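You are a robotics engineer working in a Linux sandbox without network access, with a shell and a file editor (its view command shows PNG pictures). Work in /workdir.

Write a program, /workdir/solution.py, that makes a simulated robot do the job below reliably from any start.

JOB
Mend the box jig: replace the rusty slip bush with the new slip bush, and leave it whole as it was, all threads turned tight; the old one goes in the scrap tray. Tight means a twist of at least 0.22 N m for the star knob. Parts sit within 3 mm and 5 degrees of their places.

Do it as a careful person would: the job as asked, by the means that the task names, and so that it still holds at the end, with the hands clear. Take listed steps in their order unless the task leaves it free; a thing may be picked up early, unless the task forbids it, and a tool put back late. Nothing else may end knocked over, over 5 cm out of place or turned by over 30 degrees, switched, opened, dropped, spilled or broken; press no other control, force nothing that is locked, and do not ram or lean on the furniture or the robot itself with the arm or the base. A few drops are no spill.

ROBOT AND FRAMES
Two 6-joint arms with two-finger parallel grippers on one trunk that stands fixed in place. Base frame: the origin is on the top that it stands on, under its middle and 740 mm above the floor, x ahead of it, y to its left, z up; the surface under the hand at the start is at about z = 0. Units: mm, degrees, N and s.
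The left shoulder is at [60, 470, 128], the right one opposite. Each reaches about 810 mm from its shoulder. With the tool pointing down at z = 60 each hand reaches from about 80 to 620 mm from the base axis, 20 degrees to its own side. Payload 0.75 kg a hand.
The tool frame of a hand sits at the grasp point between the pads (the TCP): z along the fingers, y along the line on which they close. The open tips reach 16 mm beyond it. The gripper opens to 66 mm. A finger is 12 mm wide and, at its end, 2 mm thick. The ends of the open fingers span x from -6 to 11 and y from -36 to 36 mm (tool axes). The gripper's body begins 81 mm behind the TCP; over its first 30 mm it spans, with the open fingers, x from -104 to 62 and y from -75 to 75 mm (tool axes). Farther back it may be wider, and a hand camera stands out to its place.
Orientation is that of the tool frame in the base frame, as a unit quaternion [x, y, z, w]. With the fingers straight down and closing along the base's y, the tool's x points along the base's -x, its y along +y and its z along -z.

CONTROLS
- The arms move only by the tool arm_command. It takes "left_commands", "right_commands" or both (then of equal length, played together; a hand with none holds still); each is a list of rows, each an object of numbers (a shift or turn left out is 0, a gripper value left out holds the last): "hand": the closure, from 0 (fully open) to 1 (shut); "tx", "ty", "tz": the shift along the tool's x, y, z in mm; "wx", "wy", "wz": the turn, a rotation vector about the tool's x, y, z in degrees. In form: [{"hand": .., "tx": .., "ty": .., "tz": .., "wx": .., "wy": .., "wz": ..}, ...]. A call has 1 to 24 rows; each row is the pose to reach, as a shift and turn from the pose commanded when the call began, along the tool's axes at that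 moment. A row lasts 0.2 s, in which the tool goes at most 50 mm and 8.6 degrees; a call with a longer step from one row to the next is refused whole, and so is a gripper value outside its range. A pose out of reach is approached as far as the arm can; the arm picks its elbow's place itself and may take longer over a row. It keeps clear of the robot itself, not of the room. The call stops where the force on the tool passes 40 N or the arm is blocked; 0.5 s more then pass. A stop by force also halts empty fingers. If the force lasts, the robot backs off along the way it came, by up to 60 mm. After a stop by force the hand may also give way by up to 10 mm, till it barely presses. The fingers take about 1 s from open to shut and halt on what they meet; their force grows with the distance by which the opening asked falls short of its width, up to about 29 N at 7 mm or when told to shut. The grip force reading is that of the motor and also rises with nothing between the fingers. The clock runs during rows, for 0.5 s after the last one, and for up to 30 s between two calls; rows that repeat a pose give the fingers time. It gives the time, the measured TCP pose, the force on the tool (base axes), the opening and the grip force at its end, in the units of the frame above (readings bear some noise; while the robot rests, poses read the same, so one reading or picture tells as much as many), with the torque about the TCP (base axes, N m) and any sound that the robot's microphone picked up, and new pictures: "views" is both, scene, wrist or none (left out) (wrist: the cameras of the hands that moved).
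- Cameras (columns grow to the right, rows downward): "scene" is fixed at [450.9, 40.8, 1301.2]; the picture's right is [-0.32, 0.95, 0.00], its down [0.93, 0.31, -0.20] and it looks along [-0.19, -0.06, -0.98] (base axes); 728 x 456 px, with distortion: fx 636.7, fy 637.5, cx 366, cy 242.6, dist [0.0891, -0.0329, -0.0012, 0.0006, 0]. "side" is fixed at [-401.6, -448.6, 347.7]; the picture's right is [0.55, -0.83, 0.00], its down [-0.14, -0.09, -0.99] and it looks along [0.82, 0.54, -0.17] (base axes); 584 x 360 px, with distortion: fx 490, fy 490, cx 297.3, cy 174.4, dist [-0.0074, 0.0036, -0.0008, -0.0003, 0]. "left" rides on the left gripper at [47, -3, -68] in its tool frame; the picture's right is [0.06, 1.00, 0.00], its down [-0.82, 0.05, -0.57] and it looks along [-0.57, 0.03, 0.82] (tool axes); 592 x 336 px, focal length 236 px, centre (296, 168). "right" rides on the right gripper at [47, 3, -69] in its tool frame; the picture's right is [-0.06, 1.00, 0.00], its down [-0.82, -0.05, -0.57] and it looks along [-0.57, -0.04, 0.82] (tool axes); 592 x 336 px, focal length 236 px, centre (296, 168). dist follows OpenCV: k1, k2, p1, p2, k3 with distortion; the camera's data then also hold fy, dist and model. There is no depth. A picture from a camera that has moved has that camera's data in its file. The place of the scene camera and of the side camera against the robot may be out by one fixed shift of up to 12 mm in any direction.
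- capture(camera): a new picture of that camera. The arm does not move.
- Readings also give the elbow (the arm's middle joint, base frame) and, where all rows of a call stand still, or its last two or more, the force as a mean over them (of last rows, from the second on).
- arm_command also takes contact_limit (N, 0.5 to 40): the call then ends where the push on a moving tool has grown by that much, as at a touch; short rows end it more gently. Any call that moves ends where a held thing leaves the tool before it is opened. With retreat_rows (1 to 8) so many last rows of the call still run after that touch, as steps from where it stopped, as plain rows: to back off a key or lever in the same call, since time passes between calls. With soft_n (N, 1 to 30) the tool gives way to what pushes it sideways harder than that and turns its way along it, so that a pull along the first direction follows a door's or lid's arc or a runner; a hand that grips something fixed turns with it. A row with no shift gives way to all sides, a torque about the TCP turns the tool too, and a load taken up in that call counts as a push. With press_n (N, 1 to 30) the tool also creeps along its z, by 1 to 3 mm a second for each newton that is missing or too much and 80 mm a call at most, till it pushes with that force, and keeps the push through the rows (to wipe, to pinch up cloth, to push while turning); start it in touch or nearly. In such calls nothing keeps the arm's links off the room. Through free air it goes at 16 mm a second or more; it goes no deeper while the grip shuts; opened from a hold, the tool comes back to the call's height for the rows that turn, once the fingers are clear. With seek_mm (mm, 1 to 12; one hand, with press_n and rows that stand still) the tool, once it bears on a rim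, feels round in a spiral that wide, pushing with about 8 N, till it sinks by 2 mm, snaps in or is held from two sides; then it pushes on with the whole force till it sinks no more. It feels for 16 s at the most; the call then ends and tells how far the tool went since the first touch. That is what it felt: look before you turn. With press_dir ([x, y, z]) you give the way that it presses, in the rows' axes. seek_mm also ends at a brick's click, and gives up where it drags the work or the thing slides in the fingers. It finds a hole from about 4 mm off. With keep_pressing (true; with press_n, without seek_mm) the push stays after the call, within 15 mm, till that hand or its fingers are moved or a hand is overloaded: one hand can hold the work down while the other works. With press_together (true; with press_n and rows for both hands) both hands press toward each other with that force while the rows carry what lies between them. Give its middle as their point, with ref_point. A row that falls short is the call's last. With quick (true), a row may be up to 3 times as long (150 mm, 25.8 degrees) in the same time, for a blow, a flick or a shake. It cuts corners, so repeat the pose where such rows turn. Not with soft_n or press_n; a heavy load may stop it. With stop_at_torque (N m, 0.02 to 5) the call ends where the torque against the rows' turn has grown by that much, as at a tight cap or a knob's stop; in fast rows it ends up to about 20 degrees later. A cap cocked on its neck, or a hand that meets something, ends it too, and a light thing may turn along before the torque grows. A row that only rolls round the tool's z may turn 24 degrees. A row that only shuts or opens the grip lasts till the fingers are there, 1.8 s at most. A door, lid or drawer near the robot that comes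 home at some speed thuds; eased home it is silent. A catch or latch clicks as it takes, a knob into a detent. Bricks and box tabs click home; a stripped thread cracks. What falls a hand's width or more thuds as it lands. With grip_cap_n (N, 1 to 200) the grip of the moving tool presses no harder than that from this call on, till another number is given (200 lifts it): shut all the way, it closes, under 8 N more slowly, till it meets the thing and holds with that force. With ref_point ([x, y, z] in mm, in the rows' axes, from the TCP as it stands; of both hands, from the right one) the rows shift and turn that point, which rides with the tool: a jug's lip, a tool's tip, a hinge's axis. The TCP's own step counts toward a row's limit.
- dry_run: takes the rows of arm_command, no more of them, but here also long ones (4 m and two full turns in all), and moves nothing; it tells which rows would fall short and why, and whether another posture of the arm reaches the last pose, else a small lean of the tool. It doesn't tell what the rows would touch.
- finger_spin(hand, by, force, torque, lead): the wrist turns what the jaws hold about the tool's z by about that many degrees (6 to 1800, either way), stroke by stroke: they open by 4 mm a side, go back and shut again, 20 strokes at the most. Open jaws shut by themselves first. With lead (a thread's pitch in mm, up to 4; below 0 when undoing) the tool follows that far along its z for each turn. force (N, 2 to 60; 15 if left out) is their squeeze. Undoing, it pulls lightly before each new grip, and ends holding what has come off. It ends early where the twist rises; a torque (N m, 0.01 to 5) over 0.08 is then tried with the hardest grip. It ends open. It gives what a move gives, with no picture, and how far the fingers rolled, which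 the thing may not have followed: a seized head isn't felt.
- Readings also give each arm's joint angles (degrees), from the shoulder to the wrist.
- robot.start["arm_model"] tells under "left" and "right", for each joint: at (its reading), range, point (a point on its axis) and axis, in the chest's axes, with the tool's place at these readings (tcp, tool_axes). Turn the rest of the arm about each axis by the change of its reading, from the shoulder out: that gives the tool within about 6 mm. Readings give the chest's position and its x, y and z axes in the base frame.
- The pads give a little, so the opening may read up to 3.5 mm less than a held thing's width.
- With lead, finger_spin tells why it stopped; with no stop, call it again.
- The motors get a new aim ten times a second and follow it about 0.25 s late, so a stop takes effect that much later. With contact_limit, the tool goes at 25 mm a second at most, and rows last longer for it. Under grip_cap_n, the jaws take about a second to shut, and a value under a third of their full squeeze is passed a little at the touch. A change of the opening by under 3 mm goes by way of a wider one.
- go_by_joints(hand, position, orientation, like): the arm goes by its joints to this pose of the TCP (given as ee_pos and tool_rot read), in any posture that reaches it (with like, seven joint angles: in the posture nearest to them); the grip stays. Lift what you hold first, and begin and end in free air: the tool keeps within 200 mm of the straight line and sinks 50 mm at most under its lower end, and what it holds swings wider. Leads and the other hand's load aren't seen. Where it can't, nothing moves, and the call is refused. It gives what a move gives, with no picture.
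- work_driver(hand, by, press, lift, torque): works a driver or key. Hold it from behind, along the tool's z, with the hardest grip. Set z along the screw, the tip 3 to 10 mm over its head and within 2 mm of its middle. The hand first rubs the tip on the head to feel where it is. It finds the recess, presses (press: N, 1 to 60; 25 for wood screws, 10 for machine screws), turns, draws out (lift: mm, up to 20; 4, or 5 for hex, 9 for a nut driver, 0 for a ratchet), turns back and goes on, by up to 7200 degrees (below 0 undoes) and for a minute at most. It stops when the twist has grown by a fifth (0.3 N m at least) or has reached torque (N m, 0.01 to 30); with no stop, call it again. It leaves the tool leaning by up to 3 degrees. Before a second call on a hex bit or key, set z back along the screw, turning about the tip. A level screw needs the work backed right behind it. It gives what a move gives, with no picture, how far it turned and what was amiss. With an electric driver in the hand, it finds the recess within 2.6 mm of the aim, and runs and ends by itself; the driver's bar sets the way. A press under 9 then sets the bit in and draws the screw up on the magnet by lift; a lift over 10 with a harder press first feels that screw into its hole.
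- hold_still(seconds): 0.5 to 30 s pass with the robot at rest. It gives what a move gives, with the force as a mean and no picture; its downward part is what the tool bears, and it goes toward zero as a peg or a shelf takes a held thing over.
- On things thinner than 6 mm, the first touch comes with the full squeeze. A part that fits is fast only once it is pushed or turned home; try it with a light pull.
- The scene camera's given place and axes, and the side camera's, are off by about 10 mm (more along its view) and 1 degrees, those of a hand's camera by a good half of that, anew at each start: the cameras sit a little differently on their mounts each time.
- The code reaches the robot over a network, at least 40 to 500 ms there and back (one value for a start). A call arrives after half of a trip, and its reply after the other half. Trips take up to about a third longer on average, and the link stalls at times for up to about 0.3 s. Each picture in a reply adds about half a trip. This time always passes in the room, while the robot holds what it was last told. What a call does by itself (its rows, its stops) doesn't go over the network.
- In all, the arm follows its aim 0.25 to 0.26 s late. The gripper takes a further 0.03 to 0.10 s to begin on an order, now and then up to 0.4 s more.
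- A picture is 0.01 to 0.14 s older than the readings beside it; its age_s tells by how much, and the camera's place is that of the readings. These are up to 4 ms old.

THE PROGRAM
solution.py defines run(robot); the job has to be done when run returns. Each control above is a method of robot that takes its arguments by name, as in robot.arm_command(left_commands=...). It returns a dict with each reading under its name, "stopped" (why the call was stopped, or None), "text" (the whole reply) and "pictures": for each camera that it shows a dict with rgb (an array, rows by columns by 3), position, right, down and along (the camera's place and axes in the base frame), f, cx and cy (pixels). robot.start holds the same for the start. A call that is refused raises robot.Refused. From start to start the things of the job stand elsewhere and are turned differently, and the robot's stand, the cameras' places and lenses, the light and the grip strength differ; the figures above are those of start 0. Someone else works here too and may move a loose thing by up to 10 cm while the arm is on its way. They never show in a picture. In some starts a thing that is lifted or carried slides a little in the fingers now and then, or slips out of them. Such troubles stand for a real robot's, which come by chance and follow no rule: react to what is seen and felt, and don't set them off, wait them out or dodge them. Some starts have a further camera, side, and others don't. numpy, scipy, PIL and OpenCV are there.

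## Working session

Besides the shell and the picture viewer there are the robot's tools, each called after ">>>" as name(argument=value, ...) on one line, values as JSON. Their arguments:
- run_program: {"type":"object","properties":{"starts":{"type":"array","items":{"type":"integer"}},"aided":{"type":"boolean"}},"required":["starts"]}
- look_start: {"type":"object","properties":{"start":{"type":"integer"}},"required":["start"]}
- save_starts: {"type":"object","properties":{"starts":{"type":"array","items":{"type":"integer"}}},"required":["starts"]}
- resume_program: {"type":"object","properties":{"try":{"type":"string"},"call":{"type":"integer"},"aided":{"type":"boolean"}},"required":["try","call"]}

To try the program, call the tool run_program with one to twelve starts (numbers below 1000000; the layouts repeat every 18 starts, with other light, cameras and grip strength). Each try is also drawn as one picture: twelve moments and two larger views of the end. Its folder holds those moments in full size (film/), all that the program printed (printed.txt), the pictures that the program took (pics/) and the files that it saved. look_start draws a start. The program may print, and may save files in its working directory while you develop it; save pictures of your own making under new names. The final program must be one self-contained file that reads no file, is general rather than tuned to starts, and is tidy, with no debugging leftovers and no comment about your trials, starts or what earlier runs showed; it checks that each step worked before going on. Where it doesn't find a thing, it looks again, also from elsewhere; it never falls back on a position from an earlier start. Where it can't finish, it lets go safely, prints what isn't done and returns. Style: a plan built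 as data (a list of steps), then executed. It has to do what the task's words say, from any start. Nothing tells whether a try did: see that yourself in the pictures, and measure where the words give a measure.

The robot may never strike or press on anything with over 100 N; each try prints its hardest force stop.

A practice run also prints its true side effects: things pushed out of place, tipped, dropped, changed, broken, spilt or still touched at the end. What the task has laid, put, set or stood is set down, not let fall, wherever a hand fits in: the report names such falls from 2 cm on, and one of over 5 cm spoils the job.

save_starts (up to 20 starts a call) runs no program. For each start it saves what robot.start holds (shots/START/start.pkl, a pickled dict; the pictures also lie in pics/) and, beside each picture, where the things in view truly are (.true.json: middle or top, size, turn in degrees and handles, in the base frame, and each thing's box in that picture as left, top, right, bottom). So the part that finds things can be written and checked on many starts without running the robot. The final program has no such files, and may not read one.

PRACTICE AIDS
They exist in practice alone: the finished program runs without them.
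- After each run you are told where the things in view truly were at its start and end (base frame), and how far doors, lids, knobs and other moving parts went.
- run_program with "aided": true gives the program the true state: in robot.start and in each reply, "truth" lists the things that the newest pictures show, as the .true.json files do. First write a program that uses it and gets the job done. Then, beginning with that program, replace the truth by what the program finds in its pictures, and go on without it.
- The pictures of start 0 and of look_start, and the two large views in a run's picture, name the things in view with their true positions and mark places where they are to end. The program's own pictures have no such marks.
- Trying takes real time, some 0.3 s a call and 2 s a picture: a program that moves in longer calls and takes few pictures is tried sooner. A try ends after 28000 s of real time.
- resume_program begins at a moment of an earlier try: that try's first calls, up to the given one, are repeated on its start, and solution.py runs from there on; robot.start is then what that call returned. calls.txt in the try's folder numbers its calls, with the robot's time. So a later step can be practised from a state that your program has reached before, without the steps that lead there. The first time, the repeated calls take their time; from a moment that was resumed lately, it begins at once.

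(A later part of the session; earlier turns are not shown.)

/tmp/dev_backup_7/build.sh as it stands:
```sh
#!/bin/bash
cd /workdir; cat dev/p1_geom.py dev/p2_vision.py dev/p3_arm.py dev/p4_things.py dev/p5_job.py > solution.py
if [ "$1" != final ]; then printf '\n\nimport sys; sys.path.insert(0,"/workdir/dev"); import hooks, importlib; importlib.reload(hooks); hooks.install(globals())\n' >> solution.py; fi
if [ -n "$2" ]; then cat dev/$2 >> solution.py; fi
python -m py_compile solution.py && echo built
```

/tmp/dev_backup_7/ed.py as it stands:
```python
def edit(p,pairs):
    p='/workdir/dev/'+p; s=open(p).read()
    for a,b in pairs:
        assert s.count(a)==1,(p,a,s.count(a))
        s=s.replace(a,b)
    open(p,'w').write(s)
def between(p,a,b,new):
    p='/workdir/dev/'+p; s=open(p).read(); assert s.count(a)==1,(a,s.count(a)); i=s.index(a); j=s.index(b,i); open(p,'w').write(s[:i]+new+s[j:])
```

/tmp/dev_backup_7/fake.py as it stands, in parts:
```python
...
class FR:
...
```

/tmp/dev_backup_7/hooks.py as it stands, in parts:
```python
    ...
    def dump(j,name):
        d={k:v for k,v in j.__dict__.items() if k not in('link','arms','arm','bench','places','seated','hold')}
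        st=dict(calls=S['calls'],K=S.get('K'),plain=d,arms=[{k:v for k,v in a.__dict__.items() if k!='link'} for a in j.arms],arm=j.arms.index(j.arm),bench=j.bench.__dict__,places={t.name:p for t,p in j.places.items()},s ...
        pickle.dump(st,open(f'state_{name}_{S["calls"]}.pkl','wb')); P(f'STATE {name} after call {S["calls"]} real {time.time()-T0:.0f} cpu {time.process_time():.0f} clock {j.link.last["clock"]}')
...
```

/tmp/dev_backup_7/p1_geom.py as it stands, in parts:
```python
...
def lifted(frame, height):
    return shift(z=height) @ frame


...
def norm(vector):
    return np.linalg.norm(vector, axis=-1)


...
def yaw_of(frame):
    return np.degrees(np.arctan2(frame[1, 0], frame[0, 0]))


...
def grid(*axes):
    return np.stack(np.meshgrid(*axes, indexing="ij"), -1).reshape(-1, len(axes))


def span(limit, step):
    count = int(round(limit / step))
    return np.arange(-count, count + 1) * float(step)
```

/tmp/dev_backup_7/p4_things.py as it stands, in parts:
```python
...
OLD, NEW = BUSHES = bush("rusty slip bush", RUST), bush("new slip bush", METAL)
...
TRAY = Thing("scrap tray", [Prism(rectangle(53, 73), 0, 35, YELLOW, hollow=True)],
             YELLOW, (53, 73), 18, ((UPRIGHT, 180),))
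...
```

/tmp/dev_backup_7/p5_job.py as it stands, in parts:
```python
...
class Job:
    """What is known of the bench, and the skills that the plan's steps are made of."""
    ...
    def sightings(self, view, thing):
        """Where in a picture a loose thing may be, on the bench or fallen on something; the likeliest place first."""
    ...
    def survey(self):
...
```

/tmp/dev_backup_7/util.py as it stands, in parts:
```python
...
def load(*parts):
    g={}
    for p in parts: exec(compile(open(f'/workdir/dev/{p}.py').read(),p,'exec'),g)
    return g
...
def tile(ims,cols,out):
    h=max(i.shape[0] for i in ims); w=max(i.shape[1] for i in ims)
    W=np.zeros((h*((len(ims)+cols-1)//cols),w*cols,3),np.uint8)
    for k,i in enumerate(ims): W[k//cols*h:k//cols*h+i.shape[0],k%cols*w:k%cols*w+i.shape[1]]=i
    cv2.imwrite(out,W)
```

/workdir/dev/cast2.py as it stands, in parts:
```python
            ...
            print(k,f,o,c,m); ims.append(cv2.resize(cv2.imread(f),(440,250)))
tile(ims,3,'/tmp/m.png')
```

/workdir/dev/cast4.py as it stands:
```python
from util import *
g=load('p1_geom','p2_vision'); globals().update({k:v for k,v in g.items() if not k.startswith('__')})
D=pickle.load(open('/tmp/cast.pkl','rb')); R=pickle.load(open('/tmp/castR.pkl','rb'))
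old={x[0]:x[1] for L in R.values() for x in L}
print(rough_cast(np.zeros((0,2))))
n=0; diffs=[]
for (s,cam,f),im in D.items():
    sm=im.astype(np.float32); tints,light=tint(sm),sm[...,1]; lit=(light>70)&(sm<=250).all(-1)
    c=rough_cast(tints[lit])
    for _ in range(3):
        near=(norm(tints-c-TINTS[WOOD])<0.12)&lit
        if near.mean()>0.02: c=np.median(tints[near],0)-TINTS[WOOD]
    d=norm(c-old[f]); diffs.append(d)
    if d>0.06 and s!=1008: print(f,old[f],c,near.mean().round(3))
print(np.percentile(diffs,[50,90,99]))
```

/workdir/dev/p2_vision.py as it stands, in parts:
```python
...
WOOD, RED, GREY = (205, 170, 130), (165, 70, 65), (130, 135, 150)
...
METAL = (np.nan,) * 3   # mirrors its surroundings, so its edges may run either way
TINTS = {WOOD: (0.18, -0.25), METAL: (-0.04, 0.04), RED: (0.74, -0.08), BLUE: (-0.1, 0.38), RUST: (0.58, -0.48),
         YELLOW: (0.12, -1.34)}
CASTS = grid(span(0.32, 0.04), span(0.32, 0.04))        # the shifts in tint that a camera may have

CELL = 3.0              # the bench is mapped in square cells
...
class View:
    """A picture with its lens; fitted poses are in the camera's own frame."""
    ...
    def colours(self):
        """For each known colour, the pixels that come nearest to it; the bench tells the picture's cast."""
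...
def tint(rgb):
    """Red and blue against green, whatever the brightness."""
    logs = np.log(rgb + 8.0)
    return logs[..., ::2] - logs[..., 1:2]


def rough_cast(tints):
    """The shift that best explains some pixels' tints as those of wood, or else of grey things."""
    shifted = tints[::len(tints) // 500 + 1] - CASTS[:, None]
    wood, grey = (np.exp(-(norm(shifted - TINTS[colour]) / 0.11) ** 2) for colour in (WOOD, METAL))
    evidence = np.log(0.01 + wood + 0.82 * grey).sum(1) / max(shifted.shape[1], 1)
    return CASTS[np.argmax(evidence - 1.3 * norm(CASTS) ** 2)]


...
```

>>> save_starts(starts=[2160,2161,2162,2163,2164,2165,2166,2167,2168,2169,2170,2171,2172,2173,2174,2175,2176,2177,2178,2179])

```text
shots/2160: start.pkl, pics/000_scene.true.json, pics/000_right.true.json, pics/000_left.true.json, pics/000_side.true.json
shots/2161: start.pkl, pics/000_scene.true.json, pics/000_right.true.json, pics/000_left.true.json, pics/000_side.true.json
shots/2162: start.pkl, pics/000_scene.true.json, pics/000_right.true.json, pics/000_left.true.json, pics/000_side.true.json
shots/2163: start.pkl, pics/000_scene.true.json, pics/000_right.true.json, pics/000_left.true.json, pics/000_side.true.json
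shots/2164: start.pkl, pics/000_scene.true.json, pics/000_right.true.json, pics/000_left.true.json, pics/000_side.true.json
shots/2165: start.pkl, pics/000_scene.true.json, pics/000_right.true.json, pics/000_left.true.json, pics/000_side.true.json
shots/2166: start.pkl, pics/000_scene.true.json, pics/000_right.true.json, pics/000_left.true.json, pics/000_side.true.json
shots/2167: start.pkl, pics/000_scene.true.json, pics/000_right.true.json, pics/000_left.true.json, pics/000_side.true.json
shots/2168: start.pkl, pics/000_scene.true.json, pics/000_right.true.json, pics/000_left.true.json, pics/000_side.true.json
shots/2169: start.pkl, pics/000_scene.true.json, pics/000_right.true.json, pics/000_left.true.json, pics/000_side.true.json
shots/2170: start.pkl, pics/000_scene.true.json, pics/000_right.true.json, pics/000_left.true.json, pics/000_side.true.json
shots/2171: start.pkl, pics/000_scene.true.json, pics/000_right.true.json, pics/000_left.true.json, pics/000_side.true.json
shots/2172: start.pkl, pics/000_scene.true.json, pics/000_right.true.json, pics/000_left.true.json, pics/000_side.true.json
shots/2173: start.pkl, pics/000_scene.true.json, pics/000_right.true.json, pics/000_left.true.json, pics/000_side.true.json
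shots/2174: start.pkl, pics/000_scene.true.json, pics/000_right.true.json, pics/000_left.true.json, pics/000_side.true.json
shots/2175: start.pkl, pics/000_scene.true.json, pics/000_right.true.json, pics/000_left.true.json, pics/000_side.true.json
shots/2176: start.pkl, pics/000_scene.true.json, pics/000_right.true.json, pics/000_left.true.json, pics/000_side.true.json
shots/2177: start.pkl, pics/000_scene.true.json, pics/000_right.true.json, pics/000_left.true.json, pics/000_side.true.json
shots/2178: start.pkl, pics/000_scene.true.json, pics/000_right.true.json, pics/000_left.true.json, pics/000_side.true.json
shots/2179: start.pkl, pics/000_scene.true.json, pics/000_right.true.json, pics/000_left.true.json, pics/000_side.true.json
```

>>> save_starts(starts=[2180,2181,2182,2183,2184,2185,2186,2187,2188,2189,2190,2191,2192,2193,2194,2195,2196,2197,2198,2199])

```text
shots/2180: start.pkl, pics/000_scene.true.json, pics/000_right.true.json, pics/000_left.true.json, pics/000_side.true.json
shots/2181: start.pkl, pics/000_scene.true.json, pics/000_right.true.json, pics/000_left.true.json, pics/000_side.true.json
shots/2182: start.pkl, pics/000_scene.true.json, pics/000_right.true.json, pics/000_left.true.json, pics/000_side.true.json
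shots/2183: start.pkl, pics/000_scene.true.json, pics/000_right.true.json, pics/000_left.true.json, pics/000_side.true.json
shots/2184: start.pkl, pics/000_scene.true.json, pics/000_right.true.json, pics/000_left.true.json, pics/000_side.true.json
shots/2185: start.pkl, pics/000_scene.true.json, pics/000_right.true.json, pics/000_left.true.json, pics/000_side.true.json
shots/2186: start.pkl, pics/000_scene.true.json, pics/000_right.true.json, pics/000_left.true.json, pics/000_side.true.json
shots/2187: start.pkl, pics/000_scene.true.json, pics/000_right.true.json, pics/000_left.true.json, pics/000_side.true.json
shots/2188: start.pkl, pics/000_scene.true.json, pics/000_right.true.json, pics/000_left.true.json, pics/000_side.true.json
shots/2189: start.pkl, pics/000_scene.true.json, pics/000_right.true.json, pics/000_left.true.json, pics/000_side.true.json
shots/2190: start.pkl, pics/000_scene.true.json, pics/000_right.true.json, pics/000_left.true.json, pics/000_side.true.json
shots/2191: start.pkl, pics/000_scene.true.json, pics/000_right.true.json, pics/000_left.true.json, pics/000_side.true.json
shots/2192: start.pkl, pics/000_scene.true.json, pics/000_right.true.json, pics/000_left.true.json, pics/000_side.true.json
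shots/2193: start.pkl, pics/000_scene.true.json, pics/000_right.true.json, pics/000_left.true.json, pics/000_side.true.json
shots/2194: start.pkl, pics/000_scene.true.json, pics/000_right.true.json, pics/000_left.true.json, pics/000_side.true.json
shots/2195: start.pkl, pics/000_scene.true.json, pics/000_right.true.json, pics/000_left.true.json, pics/000_side.true.json
shots/2196: start.pkl, pics/000_scene.true.json, pics/000_right.true.json, pics/000_left.true.json, pics/000_side.true.json
shots/2197: start.pkl, pics/000_scene.true.json, pics/000_right.true.json, pics/000_left.true.json, pics/000_side.true.json
shots/2198: start.pkl, pics/000_scene.true.json, pics/000_right.true.json, pics/000_left.true.json, pics/000_side.true.json
shots/2199: start.pkl, pics/000_scene.true.json, pics/000_right.true.json, pics/000_left.true.json, pics/000_side.true.json
```

```bash
cd /workdir/dev; ls ../shots | wc -l; cat > ext.py <<'E'
from util import *
from PIL import Image
g=load('p1_geom','p2_vision'); globals().update({k:v for k,v in g.items() if not k.startswith('__')})
rows=[]
for s in range(2000,2200):
    for cam in ('scene','left','right'):
        f=f'/workdir/shots/{s}/pics/000_{cam}.png'
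        if not os.path.exists(f): continue
        rgb=np.array(Image.open(f).convert('RGB')).astype(np.float32); sm=cv2.GaussianBlur(rgb,(0,0),0.6)
        tints,light=tint(sm),sm[...,1]; lit=(light>70)&(sm<=250).all(-1); c=rough_cast(tints[lit]); wl=160
        for _ in range(3):
            near=(norm(tints-c-TINTS[WOOD])<0.12)&lit
            if near.mean()>0.02: c=np.median(tints[near],0)-TINTS[WOOD]; wl=np.median(light[near])
        G=rgb[...,1]; noise=np.median(np.abs(cv2.Laplacian(G,cv2.CV_32F))[light>50])/np.median(light[light>50])
        def gm(k):
            b=cv2.GaussianBlur(G,(0,0),k); return np.hypot(cv2.Sobel(b,cv2.CV_32F,1,0),cv2.Sobel(b,cv2.CV_32F,0,1))
        sharp=np.percentile(gm(0.5),99.7)/np.percentile(gm(3),99.7)
        rows.append((s,cam,c[0],c[1],wl,(sm>250).any(-1).mean(),noise,sharp,near.mean()))
pickle.dump(rows,open('/tmp/ext.pkl','wb'))
for kind in ('hand','scene'):
    L=[r for r in rows if (r[1]=='scene')==(kind=='scene')]
    print(kind,len(L))
    for name,key in dict(warm=lambda r:r[3]-r[2],cool=lambda r:r[2]-r[3],green=lambda r:r[2]+r[3],magenta=lambda r:-r[2]-r[3],dark=lambda r:r[4],burnt=lambda r:-r[5],noisy=lambda r:-r[6],soft=lambda r:r[7],littlewood=lambda r:r[8]).items():
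        print(' ',name,'median %.2f:'%np.median([key(r) for r in L]),' '.join('%d%s(%.2f)'%(r[0],r[1][0],key(r)) for r in sorted(L,key=key)[:5]))
E
time python ext.py
```

```text
298
hand 400
  warm median -0.04: 2048r(-0.35) 2069r(-0.23) 2052l(-0.19) 2119r(-0.19) 2040l(-0.19)
  cool median 0.04: 2175r(-0.39) 2041l(-0.38) 2024l(-0.15) 2175l(-0.13) 2131l(-0.13)
  green median 0.02: 2072r(-0.05) 2107l(-0.04) 2038r(-0.04) 2167r(-0.04) 2123l(-0.04)
  magenta median -0.02: 2048r(-0.11) 2175r(-0.10) 2041l(-0.08) 2083r(-0.07) 2090l(-0.07)
  dark median 165.07: 2029r(86.15) 2041l(102.45) 2011r(120.20) 2034r(123.54) 2048r(129.45)
  burnt median 0.00: 2041l(-0.65) 2175r(-0.44) 2095l(-0.42) 2039l(-0.40) 2119r(-0.39)
  noisy median -0.02: 2048r(-0.05) 2030l(-0.05) 2154r(-0.04) 2180r(-0.04) 2160l(-0.04)
  soft median 3.39: 2113r(2.44) 2040r(2.52) 2068r(2.53) 2052r(2.54) 2056r(2.56)
  littlewood median 0.30: 2095l(0.07) 2050l(0.08) 2194l(0.09) 2039l(0.10) 2063l(0.11)
scene 200
  warm median -0.03: 2134s(-0.29) 2011s(-0.18) 2099s(-0.15) 2119s(-0.15) 2006s(-0.15)
  cool median 0.03: 2105s(-0.12) 2074s(-0.11) 2095s(-0.11) 2166s(-0.09) 2094s(-0.08)
  green median 0.02: 2035s(-0.05) 2055s(-0.04) 2040s(-0.03) 2167s(-0.03) 2038s(-0.02)
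  magenta median -0.02: 2136s(-0.10) 2056s(-0.09) 2090s(-0.08) 2114s(-0.08) 2089s(-0.08)
  dark median 163.64: 2090s(127.73) 2159s(131.74) 2145s(132.14) 2033s(133.25) 2038s(133.37)
  burnt median -0.00: 2069s(-0.34) 2017s(-0.21) 2134s(-0.16) 2080s(-0.14) 2114s(-0.13)
  noisy median -0.02: 2026s(-0.04) 2032s(-0.04) 2011s(-0.04) 2129s(-0.04) 2103s(-0.04)
  soft median 3.59: 2143s(3.04) 2077s(3.06) 2190s(3.09) 2038s(3.11) 2105s(3.13)
  littlewood median 0.43: 2069s(0.26) 2187s(0.26) 2197s(0.29) 2106s(0.29) 2054s(0.30)
real	0m47.248s
user	0m43.322s
sys	0m2.487s
```

```bash
cd /workdir/dev; cat > ext2.py <<'E'
from util import *
from PIL import Image
g=load('p1_geom','p2_vision'); globals().update({k:v for k,v in g.items() if not k.startswith('__')})
ims=[]
for a in sys.argv[1:]:
    s,cam=a[:-1],dict(l='left',r='right',s='scene')[a[-1]]
    f=f'/workdir/shots/{s}/pics/000_{cam}'; d=json.load(open(f+'.json')); d['rgb']=np.array(Image.open(f+'.png').convert('RGB')); v=View(d)
    out=np.zeros_like(d['rgb'])
    for c,m in v.colours.items(): out[m]=(255,255,255) if c is METAL else c
    im=np.ascontiguousarray(cv2.resize(np.hstack([d['rgb'],out]),(780,230),interpolation=cv2.INTER_AREA)[...,::-1]); cv2.putText(im,a,(3,225),0,0.6,(0,255,0),2); ims.append(im)
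tile(ims,2,'/tmp/m.png')
E
python ext2.py 2048r 2069r 2175r 2041l 2029r 2095l 2039l 2119r 2134s 2069s
```

```text
(no output)
```

View /tmp/m.png

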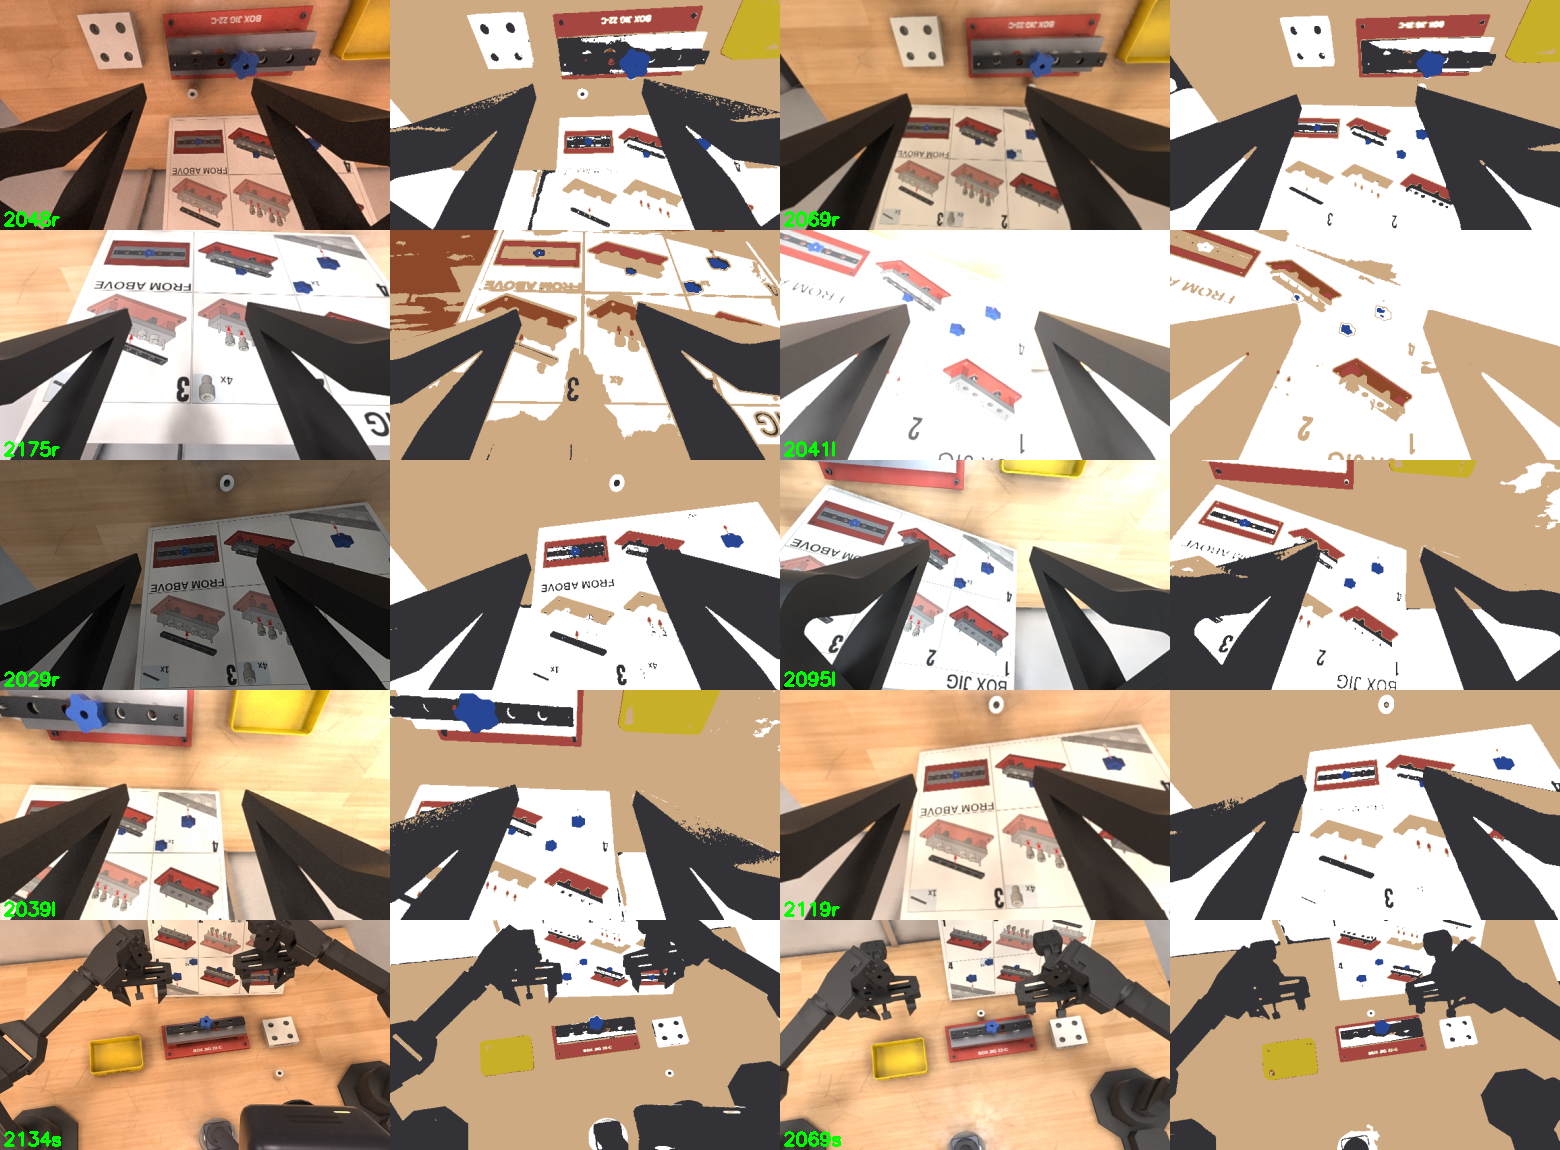

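```bash
cd /workdir/dev; python - <<'E'
from ed import *
edit('p2_vision.py',[
('''CASTS = grid(span(0.32, 0.04), span(0.32, 0.04))        # the shifts in tint that a camera may have
''','''CASTS = grid(span(0.2, 0.04) + 0.12, span(0.2, 0.04) - 0.08)    # the shifts in tint that lamps and cameras give
'''),
])
E
python ext.py | grep -E "hand|scene|warm|cool"; python cast4.py; python ext2.py 2175r 2041l; ./build.sh dev
```

```text
hand 400
  warm median -0.04: 2048r(-0.35) 2069r(-0.23) 2052l(-0.19) 2119r(-0.19) 2040l(-0.19)
  cool median 0.04: 2024l(-0.15) 2175l(-0.13) 2131l(-0.13) 2133r(-0.12) 2021l(-0.12)
scene 200
  warm median -0.03: 2134s(-0.29) 2011s(-0.18) 2099s(-0.15) 2119s(-0.15) 2006s(-0.15)
  cool median 0.03: 2105s(-0.12) 2074s(-0.11) 2095s(-0.11) 2166s(-0.09) 2094s(-0.08)
[0. 0.]
/workdir/runs/024_start37/pics/118_left.png [0.   0.15] [ 0.14 -0.08] 0.309
/workdir/runs/024_start37/pics/128_left.png [-0.03  0.17] [ 0.14 -0.08] 0.305
/workdir/runs/024_start37/pics/140_left.png [-0.03  0.17] [ 0.14 -0.08] 0.303
/workdir/runs/024_start37/pics/150_left.png [-0.04  0.17] [ 0.14 -0.08] 0.315
/workdir/runs/024_start37/pics/155_left.png [0.01 0.13] [ 0.14 -0.09] 0.325
/workdir/runs/013_start1/pics/149_left.png [0. 0.] [ 0.11 -0.12] 0.183
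[0. 0. 0.]
built
```

>>> run_program(starts=[2048,2029,2175,2041,2095,2039,2119,2134,2113,2040,2069,2030], aided=true)

```text
start 2048: the program ran to its end; ended at 554 s after 245 calls; force stops 0; side effects: none; picture: runs/046_start2048/film.png
truly, at the start (base frame, mm): slip bush middle [322.0, 102.0, 62.0], turned -90.0 degrees; slip bush middle [322.0, 62.0, 62.0], turned -90.0 degrees; new slip bush middle [405.0, -54.0, 18.0], turned -126.0 degrees; slip bush middle [322.0, -42.0, 62.0], turned -90.0 degrees; keeper bar middle [322.0, 30.0, 85.0], turned -90.0 degrees; star knob middle [322.0, 30.0, 102.0], turned -90.0 degrees; rusty slip bush middle [322.0, -2.0, 62.0], turned -90.0 degrees; scrap tray top [292.0, 300.0, 4.0], turned -90.0 degrees; scrap tray middle [292.0, 300.0, 18.0], turned -90.0 degrees; leaflet middle [583.0, 90.0, 133.0], turned -89.0 degrees
truly, at the end (base frame, mm): slip bush middle [322.0, 102.0, 62.0], turned -90.0 degrees; slip bush middle [322.0, 62.0, 62.0], turned -90.0 degrees; new slip bush middle [322.0, -2.0, 62.0], turned -125.0 degrees; slip bush middle [322.0, -42.0, 62.0], turned -90.0 degrees; keeper bar middle [322.0, 29.0, 85.0], turned -90.0 degrees; star knob middle [322.0, 30.0, 102.0], turned 177.0 degrees; rusty slip bush middle [293.0, 299.0, 22.0], turned -60.0 degrees; scrap tray top [292.0, 300.0, 4.0], turned -90.0 degrees; scrap tray middle [292.0, 300.0, 18.0], turned -90.0 degrees; cream clamp block middle [423.0, 794.0, 8.0], turned -90.0 degrees
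The jig is mended.

start 2029: the program ran to its end; ended at 480 s after 240 calls; force stops 0; side effects: none; picture: runs/046_start2029/film.png
truly, at the start (base frame, mm): slip bush middle [222.0, 52.0, 62.0], turned -90.0 degrees; slip bush middle [222.0, 12.0, 62.0], turned -90.0 degrees; new slip bush middle [315.0, -90.0, 18.0], turned 22.0 degrees; slip bush middle [222.0, -92.0, 62.0], turned -90.0 degrees; keeper bar middle [222.0, -20.0, 85.0], turned -90.0 degrees; star knob middle [222.0, -20.0, 102.0], turned -90.0 degrees; rusty slip bush middle [222.0, -52.0, 62.0], turned -90.0 degrees; scrap tray top [192.0, 250.0, 4.0], turned -90.0 degrees; leaflet middle [471.0, -26.0, 133.0], turned -86.0 degrees; scrap tray middle [192.0, 250.0, 18.0], turned -90.0 degrees
truly, at the end (base frame, mm): slip bush middle [222.0, 52.0, 62.0], turned -90.0 degrees; slip bush middle [222.0, 12.0, 62.0], turned -90.0 degrees; new slip bush middle [222.0, -52.0, 62.0], turned -12.0 degrees; slip bush middle [222.0, -92.0, 62.0], turned -90.0 degrees; keeper bar middle [222.0, -20.0, 85.0], turned -90.0 degrees; star knob middle [222.0, -20.0, 102.0], turned -39.0 degrees; rusty slip bush middle [192.0, 249.0, 22.0], turned -75.0 degrees; scrap tray top [192.0, 250.0, 4.0], turned -90.0 degrees; dust cap middle [328.0, 635.0, 9.0], turned 0.0 degrees; dust cap middle [266.0, 635.0, 9.0], turned 0.0 degrees; dust cap middle [204.0, 635.0, 9.0], turned 0.0 degrees; dust cap middle [142.0, 635.0, 9.0], turned 0.0 degrees; scrap tray middle [192.0, 250.0, 18.0], turned -90.0 degrees; cream clamp block middle [323.0, 744.0, 8.0], turned -90.0 degrees; cream clamp block middle [157.0, 744.0, 8.0], turned -90.0 degrees; brown clamp block middle [323.0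, 798.0, 12.0], turned -90.0 degrees
The jig is mended.

start 2175: the program ran to its end; ended at 528 s after 238 calls; force stops 0; side effects: none; picture: runs/046_start2175/film.png
truly, at the start (base frame, mm): slip bush middle [172.0, 52.0, 62.0], turned -90.0 degrees; slip bush middle [172.0, 12.0, 62.0], turned -90.0 degrees; new slip bush middle [244.0, -161.0, 18.0], turned 90.0 degrees; slip bush middle [172.0, -92.0, 62.0], turned -90.0 degrees; keeper bar middle [172.0, -20.0, 85.0], turned -90.0 degrees; star knob middle [172.0, -20.0, 102.0], turned -90.0 degrees; rusty slip bush middle [172.0, -52.0, 62.0], turned -90.0 degrees; scrap tray top [142.0, 250.0, 4.0], turned -90.0 degrees; leaflet middle [388.0, -35.0, 133.0], turned -94.0 degrees; scrap tray middle [142.0, 250.0, 18.0], turned -90.0 degrees
truly, at the end (base frame, mm): slip bush middle [172.0, 52.0, 62.0], turned -90.0 degrees; slip bush middle [172.0, 12.0, 62.0], turned -90.0 degrees; new slip bush middle [172.0, -52.0, 62.0], turned -10.0 degrees; slip bush middle [172.0, -92.0, 62.0], turned -90.0 degrees; keeper bar middle [172.0, -21.0, 85.0], turned -90.0 degrees; star knob middle [172.0, -20.0, 102.0], turned 180.0 degrees; rusty slip bush middle [142.0, 252.0, 22.0], turned -75.0 degrees; scrap tray top [142.0, 250.0, 4.0], turned -90.0 degrees; dust cap middle [278.0, 635.0, 9.0], turned 0.0 degrees; dust cap middle [216.0, 635.0, 9.0], turned 0.0 degrees; dust cap middle [154.0, 635.0, 9.0], turned 0.0 degrees; cream clamp block middle [273.0, 744.0, 8.0], turned -90.0 degrees; dust cap middle [92.0, 635.0, 9.0], turned 0.0 degrees; scrap tray middle [142.0, 250.0, 18.0], turned -90.0 degrees; brown clamp block middle [273.0, 798.0, 12.0], turned -90.0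 degrees; cream clamp block middle [107.0, 744.0, 8.0], turned -90.0 degrees
The jig is mended.

start 2041: the program ran to its end; ended at 488 s after 242 calls; force stops 0; side effects: none; picture: runs/046_start2041/film.png
truly, at the start (base frame, mm): slip bush middle [222.0, 2.0, 62.0], turned -90.0 degrees; slip bush middle [222.0, -38.0, 62.0], turned -90.0 degrees; new slip bush middle [153.0, -177.0, 18.0], turned -126.0 degrees; slip bush middle [222.0, -142.0, 62.0], turned -90.0 degrees; keeper bar middle [222.0, -70.0, 85.0], turned -90.0 degrees; star knob middle [222.0, -70.0, 102.0], turned -90.0 degrees; rusty slip bush middle [222.0, -102.0, 62.0], turned -90.0 degrees; scrap tray top [192.0, 200.0, 4.0], turned -90.0 degrees; leaflet middle [440.0, -29.0, 133.0], turned -106.0 degrees; scrap tray middle [192.0, 200.0, 18.0], turned -90.0 degrees
truly, at the end (base frame, mm): slip bush middle [222.0, 2.0, 62.0], turned -90.0 degrees; slip bush middle [222.0, -38.0, 62.0], turned -90.0 degrees; new slip bush middle [222.0, -102.0, 62.0], turned -139.0 degrees; slip bush middle [222.0, -142.0, 62.0], turned -90.0 degrees; keeper bar middle [222.0, -70.0, 85.0], turned -90.0 degrees; star knob middle [222.0, -70.0, 102.0], turned -40.0 degrees; rusty slip bush middle [177.0, 165.0, 22.0], turned -105.0 degrees; scrap tray top [192.0, 201.0, 4.0], turned -90.0 degrees; dust cap middle [328.0, 585.0, 9.0], turned 0.0 degrees; dust cap middle [266.0, 585.0, 9.0], turned 0.0 degrees; dust cap middle [204.0, 585.0, 9.0], turned 0.0 degrees; dust cap middle [142.0, 585.0, 9.0], turned 0.0 degrees; cream clamp block middle [323.0, 694.0, 8.0], turned -90.0 degrees; brown clamp block middle [323.0, 748.0, 12.0], turned -90.0 degrees; cream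 clamp block middle [157.0, 694.0, 8.0], turned -90.0 degrees; brown clamp block middle [157.0, 748.0, 12.0], turned -90.0 degrees
The jig is mended.

start 2095: the program ran to its end; ended at 486 s after 254 calls; force stops 0; side effects: none; picture: runs/046_start2095/film.png
truly, at the start (base frame, mm): slip bush middle [222.0, 2.0, 62.0], turned -90.0 degrees; slip bush middle [222.0, -38.0, 62.0], turned -90.0 degrees; new slip bush middle [153.0, -177.0, 18.0], turned -126.0 degrees; slip bush middle [222.0, -142.0, 62.0], turned -90.0 degrees; keeper bar middle [222.0, -70.0, 85.0], turned -90.0 degrees; star knob middle [222.0, -70.0, 102.0], turned -90.0 degrees; rusty slip bush middle [222.0, -102.0, 62.0], turned -90.0 degrees; scrap tray top [192.0, 200.0, 4.0], turned -90.0 degrees; leaflet middle [440.0, -29.0, 133.0], turned -106.0 degrees; scrap tray middle [192.0, 200.0, 18.0], turned -90.0 degrees
truly, at the end (base frame, mm): slip bush middle [222.0, 2.0, 62.0], turned -90.0 degrees; slip bush middle [222.0, -38.0, 62.0], turned -90.0 degrees; new slip bush middle [222.0, -102.0, 62.0], turned -54.0 degrees; slip bush middle [222.0, -142.0, 62.0], turned -90.0 degrees; keeper bar middle [222.0, -69.0, 85.0], turned -90.0 degrees; star knob middle [222.0, -70.0, 102.0], turned 179.0 degrees; rusty slip bush middle [179.0, 170.0, 22.0], turned -105.0 degrees; scrap tray top [192.0, 201.0, 4.0], turned -90.0 degrees; dust cap middle [328.0, 585.0, 9.0], turned 0.0 degrees; dust cap middle [266.0, 585.0, 9.0], turned 0.0 degrees; dust cap middle [204.0, 585.0, 9.0], turned 0.0 degrees; cream clamp block middle [323.0, 694.0, 8.0], turned -90.0 degrees; dust cap middle [142.0, 585.0, 9.0], turned 0.0 degrees; brown clamp block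 middle [323.0, 748.0, 12.0], turned -90.0 degrees; cream clamp block middle [157.0, 694.0, 8.0], turned -90.0 degrees; brown clamp block middle [157.0, 748.0, 12.0], turned -90.0 degrees
The jig is mended.

start 2039: the program ran to its end; ended at 527 s after 237 calls; force stops 0; side effects: none; picture: runs/046_start2039/film.png
truly, at the start (base frame, mm): slip bush middle [272.0, 2.0, 62.0], turned -90.0 degrees; slip bush middle [272.0, -38.0, 62.0], turned -90.0 degrees; new slip bush middle [285.0, -215.0, 18.0], turned 98.0 degrees; slip bush middle [272.0, -142.0, 62.0], turned -90.0 degrees; keeper bar middle [272.0, -70.0, 85.0], turned -90.0 degrees; star knob middle [272.0, -70.0, 102.0], turned -90.0 degrees; rusty slip bush middle [272.0, -102.0, 62.0], turned -90.0 degrees; scrap tray top [242.0, 200.0, 4.0], turned -90.0 degrees; scrap tray middle [242.0, 200.0, 18.0], turned -90.0 degrees; leaflet middle [526.0, -80.0, 133.0], turned -91.0 degrees
truly, at the end (base frame, mm): slip bush middle [272.0, 2.0, 62.0], turned -90.0 degrees; slip bush middle [272.0, -38.0, 62.0], turned -90.0 degrees; new slip bush middle [272.0, -102.0, 62.0], turned 60.0 degrees; slip bush middle [272.0, -142.0, 62.0], turned -90.0 degrees; keeper bar middle [272.0, -71.0, 85.0], turned -90.0 degrees; star knob middle [272.0, -70.0, 102.0], turned 34.0 degrees; rusty slip bush middle [240.0, 201.0, 22.0], turned -135.0 degrees; scrap tray top [242.0, 200.0, 4.0], turned -90.0 degrees; dust cap middle [316.0, 585.0, 9.0], turned 0.0 degrees; dust cap middle [378.0, 585.0, 9.0], turned 0.0 degrees; dust cap middle [254.0, 585.0, 9.0], turned 0.0 degrees; dust cap middle [192.0, 585.0, 9.0], turned 0.0 degrees; cream clamp block middle [373.0,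 694.0, 8.0], turned -90.0 degrees; cream clamp block middle [207.0, 694.0, 8.0], turned -90.0 degrees; brown clamp block middle [373.0, 748.0, 12.0], turned -90.0 degrees; brown clamp block middle [207.0, 748.0, 12.0], turned -90.0 degrees
The jig is mended.

start 2119: the program ran to its end; ended at 509 s after 250 calls; force stops 0; side effects: none; picture: runs/046_start2119/film.png
truly, at the start (base frame, mm): slip bush middle [222.0, 52.0, 62.0], turned -90.0 degrees; slip bush middle [222.0, 12.0, 62.0], turned -90.0 degrees; new slip bush middle [315.0, -90.0, 18.0], turned 22.0 degrees; slip bush middle [222.0, -92.0, 62.0], turned -90.0 degrees; keeper bar middle [222.0, -20.0, 85.0], turned -90.0 degrees; star knob middle [222.0, -20.0, 102.0], turned -90.0 degrees; rusty slip bush middle [222.0, -52.0, 62.0], turned -90.0 degrees; scrap tray top [192.0, 250.0, 4.0], turned -90.0 degrees; leaflet middle [471.0, -26.0, 133.0], turned -86.0 degrees; scrap tray middle [192.0, 250.0, 18.0], turned -90.0 degrees
truly, at the end (base frame, mm): slip bush middle [222.0, 52.0, 62.0], turned -90.0 degrees; slip bush middle [222.0, 12.0, 62.0], turned -90.0 degrees; new slip bush middle [222.0, -52.0, 62.0], turned -19.0 degrees; slip bush middle [222.0, -92.0, 62.0], turned -90.0 degrees; keeper bar middle [221.0, -21.0, 85.0], turned -90.0 degrees; star knob middle [222.0, -20.0, 102.0], turned -42.0 degrees; rusty slip bush middle [191.0, 250.0, 22.0], turned -77.0 degrees; scrap tray top [192.0, 250.0, 4.0], turned -90.0 degrees; dust cap middle [328.0, 635.0, 9.0], turned 0.0 degrees; dust cap middle [266.0, 635.0, 9.0], turned 0.0 degrees; dust cap middle [204.0, 635.0, 9.0], turned 0.0 degrees; cream clamp block middle [323.0, 744.0, 8.0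], turned -90.0 degrees; scrap tray middle [192.0, 250.0, 18.0], turned -90.0 degrees; brown clamp block middle [323.0, 798.0, 12.0], turned -90.0 degrees; cream clamp block middle [157.0, 744.0, 8.0], turned -90.0 degrees; brown clamp block middle [157.0, 798.0, 12.0], turned -90.0 degrees
The jig is mended.

start 2134: the program ran to its end; ended at 528 s after 256 calls; force stops 0; side effects: none; picture: runs/046_start2134/film.png
truly, at the start (base frame, mm): slip bush middle [322.0, 52.0, 62.0], turned -90.0 degrees; slip bush middle [322.0, 12.0, 62.0], turned -90.0 degrees; new slip bush middle [156.0, -207.0, 18.0], turned 101.0 degrees; slip bush middle [322.0, -92.0, 62.0], turned -90.0 degrees; keeper bar middle [322.0, -20.0, 85.0], turned -90.0 degrees; star knob middle [322.0, -20.0, 102.0], turned -90.0 degrees; rusty slip bush middle [322.0, -52.0, 62.0], turned -90.0 degrees; scrap tray top [292.0, 250.0, 4.0], turned -90.0 degrees; scrap tray middle [292.0, 250.0, 18.0], turned -90.0 degrees; leaflet middle [570.0, -104.0, 133.0], turned -97.0 degrees
truly, at the end (base frame, mm): slip bush middle [322.0, 52.0, 62.0], turned -90.0 degrees; slip bush middle [322.0, 12.0, 62.0], turned -90.0 degrees; new slip bush middle [322.0, -52.0, 62.0], turned 84.0 degrees; slip bush middle [322.0, -92.0, 62.0], turned -90.0 degrees; keeper bar middle [321.0, -20.0, 85.0], turned -90.0 degrees; star knob middle [322.0, -20.0, 102.0], turned 114.0 degrees; rusty slip bush middle [293.0, 247.0, 22.0], turned -61.0 degrees; scrap tray top [292.0, 250.0, 4.0], turned -90.0 degrees; dust cap middle [304.0, 635.0, 9.0], turned 0.0 degrees; dust cap middle [366.0, 635.0, 9.0], turned 0.0 degrees; dust cap middle [242.0, 635.0, 9.0], turned 0.0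 degrees; dust cap middle [428.0, 635.0, 9.0], turned 0.0 degrees; scrap tray middle [292.0, 250.0, 18.0], turned -90.0 degrees; cream clamp block middle [257.0, 744.0, 8.0], turned -90.0 degrees; cream clamp block middle [423.0, 744.0, 8.0], turned -90.0 degrees; brown clamp block middle [257.0, 798.0, 12.0], turned -90.0 degrees
The jig is mended.

start 2113: the program ran to its end; ended at 474 s after 227 calls; force stops 0; side effects: none; picture: runs/046_start2113/film.png
truly, at the start (base frame, mm): slip bush middle [222.0, 2.0, 62.0], turned -90.0 degrees; slip bush middle [222.0, -38.0, 62.0], turned -90.0 degrees; new slip bush middle [153.0, -177.0, 18.0], turned -126.0 degrees; slip bush middle [222.0, -142.0, 62.0], turned -90.0 degrees; keeper bar middle [222.0, -70.0, 85.0], turned -90.0 degrees; star knob middle [222.0, -70.0, 102.0], turned -90.0 degrees; rusty slip bush middle [222.0, -102.0, 62.0], turned -90.0 degrees; scrap tray top [192.0, 200.0, 4.0], turned -90.0 degrees; leaflet middle [440.0, -29.0, 133.0], turned -106.0 degrees; scrap tray middle [192.0, 200.0, 18.0], turned -90.0 degrees
truly, at the end (base frame, mm): slip bush middle [222.0, 2.0, 62.0], turned -90.0 degrees; slip bush middle [222.0, -38.0, 62.0], turned -90.0 degrees; new slip bush middle [222.0, -102.0, 62.0], turned -88.0 degrees; slip bush middle [222.0, -142.0, 62.0], turned -90.0 degrees; keeper bar middle [222.0, -70.0, 85.0], turned -90.0 degrees; star knob middle [222.0, -70.0, 102.0], turned -39.0 degrees; rusty slip bush middle [179.0, 164.0, 22.0], turned -105.0 degrees; scrap tray top [192.0, 200.0, 4.0], turned -90.0 degrees; dust cap middle [328.0, 585.0, 9.0], turned 0.0 degrees; dust cap middle [266.0, 585.0, 9.0], turned 0.0 degrees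; dust cap middle [204.0, 585.0, 9.0], turned 0.0 degrees; dust cap middle [142.0, 585.0, 9.0], turned 0.0 degrees; cream clamp block middle [323.0, 694.0, 8.0], turned -90.0 degrees; brown clamp block middle [323.0, 748.0, 12.0], turned -90.0 degrees; cream clamp block middle [157.0, 694.0, 8.0], turned -90.0 degrees; brown clamp block middle [157.0, 748.0, 12.0], turned -90.0 degrees
The jig is mended.

start 2040: the program ran to its end; ended at 603 s after 245 calls; force stops 0; side effects: none; picture: runs/046_start2040/film.png
truly, at the start (base frame, mm): slip bush middle [322.0, 102.0, 62.0], turned -90.0 degrees; slip bush middle [322.0, 62.0, 62.0], turned -90.0 degrees; new slip bush middle [278.0, -141.0, 18.0], turned -56.0 degrees; slip bush middle [322.0, -42.0, 62.0], turned -90.0 degrees; keeper bar middle [322.0, 30.0, 85.0], turned -90.0 degrees; star knob middle [322.0, 30.0, 102.0], turned -90.0 degrees; rusty slip bush middle [322.0, -2.0, 62.0], turned -90.0 degrees; scrap tray top [292.0, 300.0, 4.0], turned -90.0 degrees; scrap tray middle [292.0, 300.0, 18.0], turned -90.0 degrees; leaflet middle [569.0, 12.0, 133.0], turned -92.0 degrees
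truly, at the end (base frame, mm): slip bush middle [322.0, 102.0, 62.0], turned -90.0 degrees; slip bush middle [322.0, 62.0, 62.0], turned -90.0 degrees; new slip bush middle [322.0, -2.0, 62.0], turned -44.0 degrees; slip bush middle [322.0, -42.0, 62.0], turned -90.0 degrees; keeper bar middle [322.0, 30.0, 85.0], turned -90.0 degrees; star knob middle [322.0, 30.0, 102.0], turned 103.0 degrees; rusty slip bush middle [294.0, 297.0, 22.0], turned -74.0 degrees; scrap tray top [292.0, 300.0, 4.0], turned -90.0 degrees; scrap tray middle [292.0, 300.0, 18.0], turned -90.0 degrees
The jig is mended.

start 2069: the program ran to its end; ended at 485 s after 233 calls; force stops 0; side effects: none; picture: runs/046_start2069/film.png
truly, at the start (base frame, mm): slip bush middle [322.0, -48.0, 62.0], turned -90.0 degrees; slip bush middle [322.0, -88.0, 62.0], turned -90.0 degrees; new slip bush middle [399.0, -104.0, 18.0], turned -27.0 degrees; slip bush middle [322.0, -192.0, 62.0], turned -90.0 degrees; keeper bar middle [322.0, -120.0, 85.0], turned -90.0 degrees; star knob middle [322.0, -120.0, 102.0], turned -90.0 degrees; rusty slip bush middle [322.0, -152.0, 62.0], turned -90.0 degrees; scrap tray top [292.0, 150.0, 4.0], turned -90.0 degrees; scrap tray middle [292.0, 150.0, 18.0], turned -90.0 degrees; leaflet middle [561.0, -231.0, 133.0], turned -92.0 degrees
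truly, at the end (base frame, mm): slip bush middle [322.0, -48.0, 62.0], turned -90.0 degrees; slip bush middle [322.0, -88.0, 62.0], turned -90.0 degrees; new slip bush middle [322.0, -152.0, 62.0], turned -19.0 degrees; slip bush middle [322.0, -192.0, 62.0], turned -90.0 degrees; keeper bar middle [322.0, -120.0, 85.0], turned -90.0 degrees; star knob middle [322.0, -120.0, 102.0], turned 28.0 degrees; rusty slip bush middle [293.0, 151.0, 22.0], turned -149.0 degrees; scrap tray top [292.0, 150.0, 4.0], turned -90.0 degrees; dust cap middle [304.0, 535.0, 9.0], turned 0.0 degrees; dust cap middle [366.0, 535.0, 9.0], turned 0.0 degrees; dust cap middle [242.0, 535.0, 9.0], turned 0.0 degrees; dust cap middle [428.0, 535.0, 9.0], turned 0.0 degrees; leaflet middle [561.0, -231.0, 133.0], turned -92.0 degrees; scrap tray middle [292.0, 150.0, 18.0], turned -90.0 degrees
The jig is mended.

start 2030: the program ran to its end; ended at 502 s after 243 calls; force stops 0; side effects: none; picture: runs/046_start2030/film.png
truly, at the start (base frame, mm): slip bush middle [322.0, 102.0, 62.0], turned -90.0 degrees; slip bush middle [322.0, 62.0, 62.0], turned -90.0 degrees; new slip bush middle [405.0, -54.0, 18.0], turned -126.0 degrees; slip bush middle [322.0, -42.0, 62.0], turned -90.0 degrees; keeper bar middle [322.0, 30.0, 85.0], turned -90.0 degrees; star knob middle [322.0, 30.0, 102.0], turned -90.0 degrees; rusty slip bush middle [322.0, -2.0, 62.0], turned -90.0 degrees; scrap tray top [292.0, 300.0, 4.0], turned -90.0 degrees; scrap tray middle [292.0, 300.0, 18.0], turned -90.0 degrees; leaflet middle [583.0, 90.0, 133.0], turned -89.0 degrees
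truly, at the end (base frame, mm): slip bush middle [322.0, 102.0, 62.0], turned -90.0 degrees; slip bush middle [322.0, 62.0, 62.0], turned -90.0 degrees; new slip bush middle [322.0, -2.0, 62.0], turned 3.0 degrees; slip bush middle [322.0, -42.0, 62.0], turned -90.0 degrees; keeper bar middle [322.0, 30.0, 85.0], turned -90.0 degrees; star knob middle [322.0, 30.0, 102.0], turned 177.0 degrees; rusty slip bush middle [293.0, 299.0, 22.0], turned -60.0 degrees; scrap tray top [292.0, 300.0, 4.0], turned -90.0 degrees; scrap tray middle [292.0, 300.0, 18.0], turned -90.0 degrees; dust cap middle [366.0, 685.0, 9.0], turned 0.0 degrees; dust cap middle [304.0, 685.0, 9.0], turned 0.0 degrees; dust cap middle [428.0, 685.0, 9.0], turned 0.0 degrees; dust cap middle [242.0, 685.0, 9.0], turned 0.0 degrees; cream clamp block middle [257.0, 794.0, 8.0], turned -90.0 degrees; cream clamp block middle [423.0, 794.0, 8.0], turned -90.0 degrees
The jig is mended.
```

```bash
cd /workdir/dev; rm -rf /tmp/dev_backup_8; cp -r /workdir/dev /tmp/dev_backup_8; python -c "
import json;d=json.load(open('/workdir/shots/2000/pics/000_scene.true.json'));print(str(d)[:700])"; cat > surv.py <<'E'
from fake import *
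from multiprocessing import Pool
cv2.setNumThreads(1)
def one(s):
    st=pickle.load(open(f'/workdir/shots/{s}/start.pkl','rb')); r=FR(); r.start=st; j=Job(r)
    T=json.load(open(f'/workdir/shots/{s}/pics/000_scene.true.json')); T=T if isinstance(T,list) else T['things']
    def tr(n):
        t=[t for t in T if t['name']==n]
        return np.array(t[0].get('centre',t[0].get('middle',t[0].get('top'))),float) if t else None
    def ov():
        v=View(st['pictures']['scene']); v.camera=lifted(v.camera,j.bench.camera_rise); return v
    j.overview=ov
    try: j.survey()
    except Trouble as e: return s,'NOJIG',tr('star knob'),tr('keeper bar')
    k=tr('keeper bar') if tr('keeper bar') is not None else tr('star knob')
    if k is None: return s,'notruth'
    off=j.jig[:2,3]-k[:2]; out=[]
    if norm(off)>50 or abs(yaw_of(j.jig))>4: out.append(f'jig off {off} yaw {yaw_of(j.jig):.1f}')
    t=tr('scrap tray')
    if t is not None and (TRAY not in j.places or norm(j.places[TRAY][:2,3]-off-t[:2])>20): out.append('tray '+str(j.places.get(TRAY,np.eye(4))[:2,3]-off-t[:2] if TRAY in j.places else None))
    n=tr('new slip bush')
    if n is not None:
        F=j.sightings(ov(),NEW)[:4]; hit=[(i,round(m,2)) for i,(m,p) in enumerate(F) if norm(p[:2,3]-off-n[:2])<25]
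        if not hit or hit[0][1]<=0.3: out.append(f'new {hit} at {n[:2]}')
    return (s,*out)
if __name__=='__main__':
    with Pool(2) as p:
        for r in p.imap(one,range(2000,2200)):
            if len(r)>1: print(*r,flush=True)
E
OMP_NUM_THREADS=1 OPENBLAS_NUM_THREADS=1 timeout 570 python surv.py
```

```text
{'time_s': 0.0, 'things': [{'name': 'slip bush', 'centre': [222.0, 2.0, 62.0], 'size': [24.0, 24.0, 36.0], 'yaw': -90.0, 'tilt': 0, 'foot_top_z': [44.0, 80.0], 'box': [339, 225, 346, 234]}, {'name': 'slip bush', 'centre': [222.0, -38.0, 62.0], 'size': [24.0, 24.0, 36.0], 'yaw': -90.0, 'tilt': 0, 'foot_top_z': [44.0, 80.0], 'box': [353, 233, 360, 242]}, {'name': 'new slip bush', 'centre': [215.0, -360.0, 18.0], 'size': [24.0, 24.0, 36.0], 'yaw': 78.0, 'tilt': 0, 'foot_top_z': [0.0, 36.0], 'box': [458, 301, 469, 311]}, {'name': 'slip bush', 'centre': [222.0, -142.0, 62.0], 'size': [24.0, 24.0, 36.0], 'yaw': -90.0, 'tilt': 0, 'foot_top_z': [44.0, 80.0], 'box': [388, 254, 395, 263]}, {'name': 'k
2004 new [] at [ 278. -141.]
2010 new [] at [ 411. -108.]
2021 new [] at [ 285. -215.]
2033 tray None
2034 tray None
2039 tray None
2046 tray None
2051 tray None
2076 new [] at [ 278. -141.]
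2102 tray None
2105 tray None
2106 tray None
2120 new [] at [405. -54.]
2127 new [] at [ 303. -440.]
2136 new [] at [ 411. -108.]
2141 tray None
2156 tray None
```

```bash
cd /workdir/dev; python - <<'E'
from util import *
ims=[]
for s,n in [(2004,'new slip bush'),(2010,'new slip bush'),(2021,'new slip bush'),(2076,'new slip bush'),(2120,'new slip bush'),(2127,'new slip bush'),(2136,'new slip bush')]+[(s,'scrap tray') for s in (2033,2034,2039,2046,2051,2102,2105,2106,2141,2156)]:
    im=cv2.imread(f'/workdir/shots/{s}/pics/000_scene.png'); T=json.load(open(f'/workdir/shots/{s}/pics/000_scene.true.json'))['things']
    b=[t for t in T if t['name']==n][0]['box']; cx,cy=(b[0]+b[2])//2,(b[1]+b[3])//2; h=35 if 'new' in n else 70
    im=cv2.copyMakeBorder(im,80,80,80,80,0); z=cv2.resize(im[cy+80-h:cy+80+h,cx+80-h:cx+80+h],(220,220),interpolation=cv2.INTER_CUBIC); cv2.putText(z,str(s),(3,15),0,0.5,(0,255,0),2); ims.append(z)
tile(ims,6,'/tmp/m.png')
E
```

```text
Traceback (most recent call last):
  File "<stdin>", line 5, in <module>
KeyError: 'box'
```

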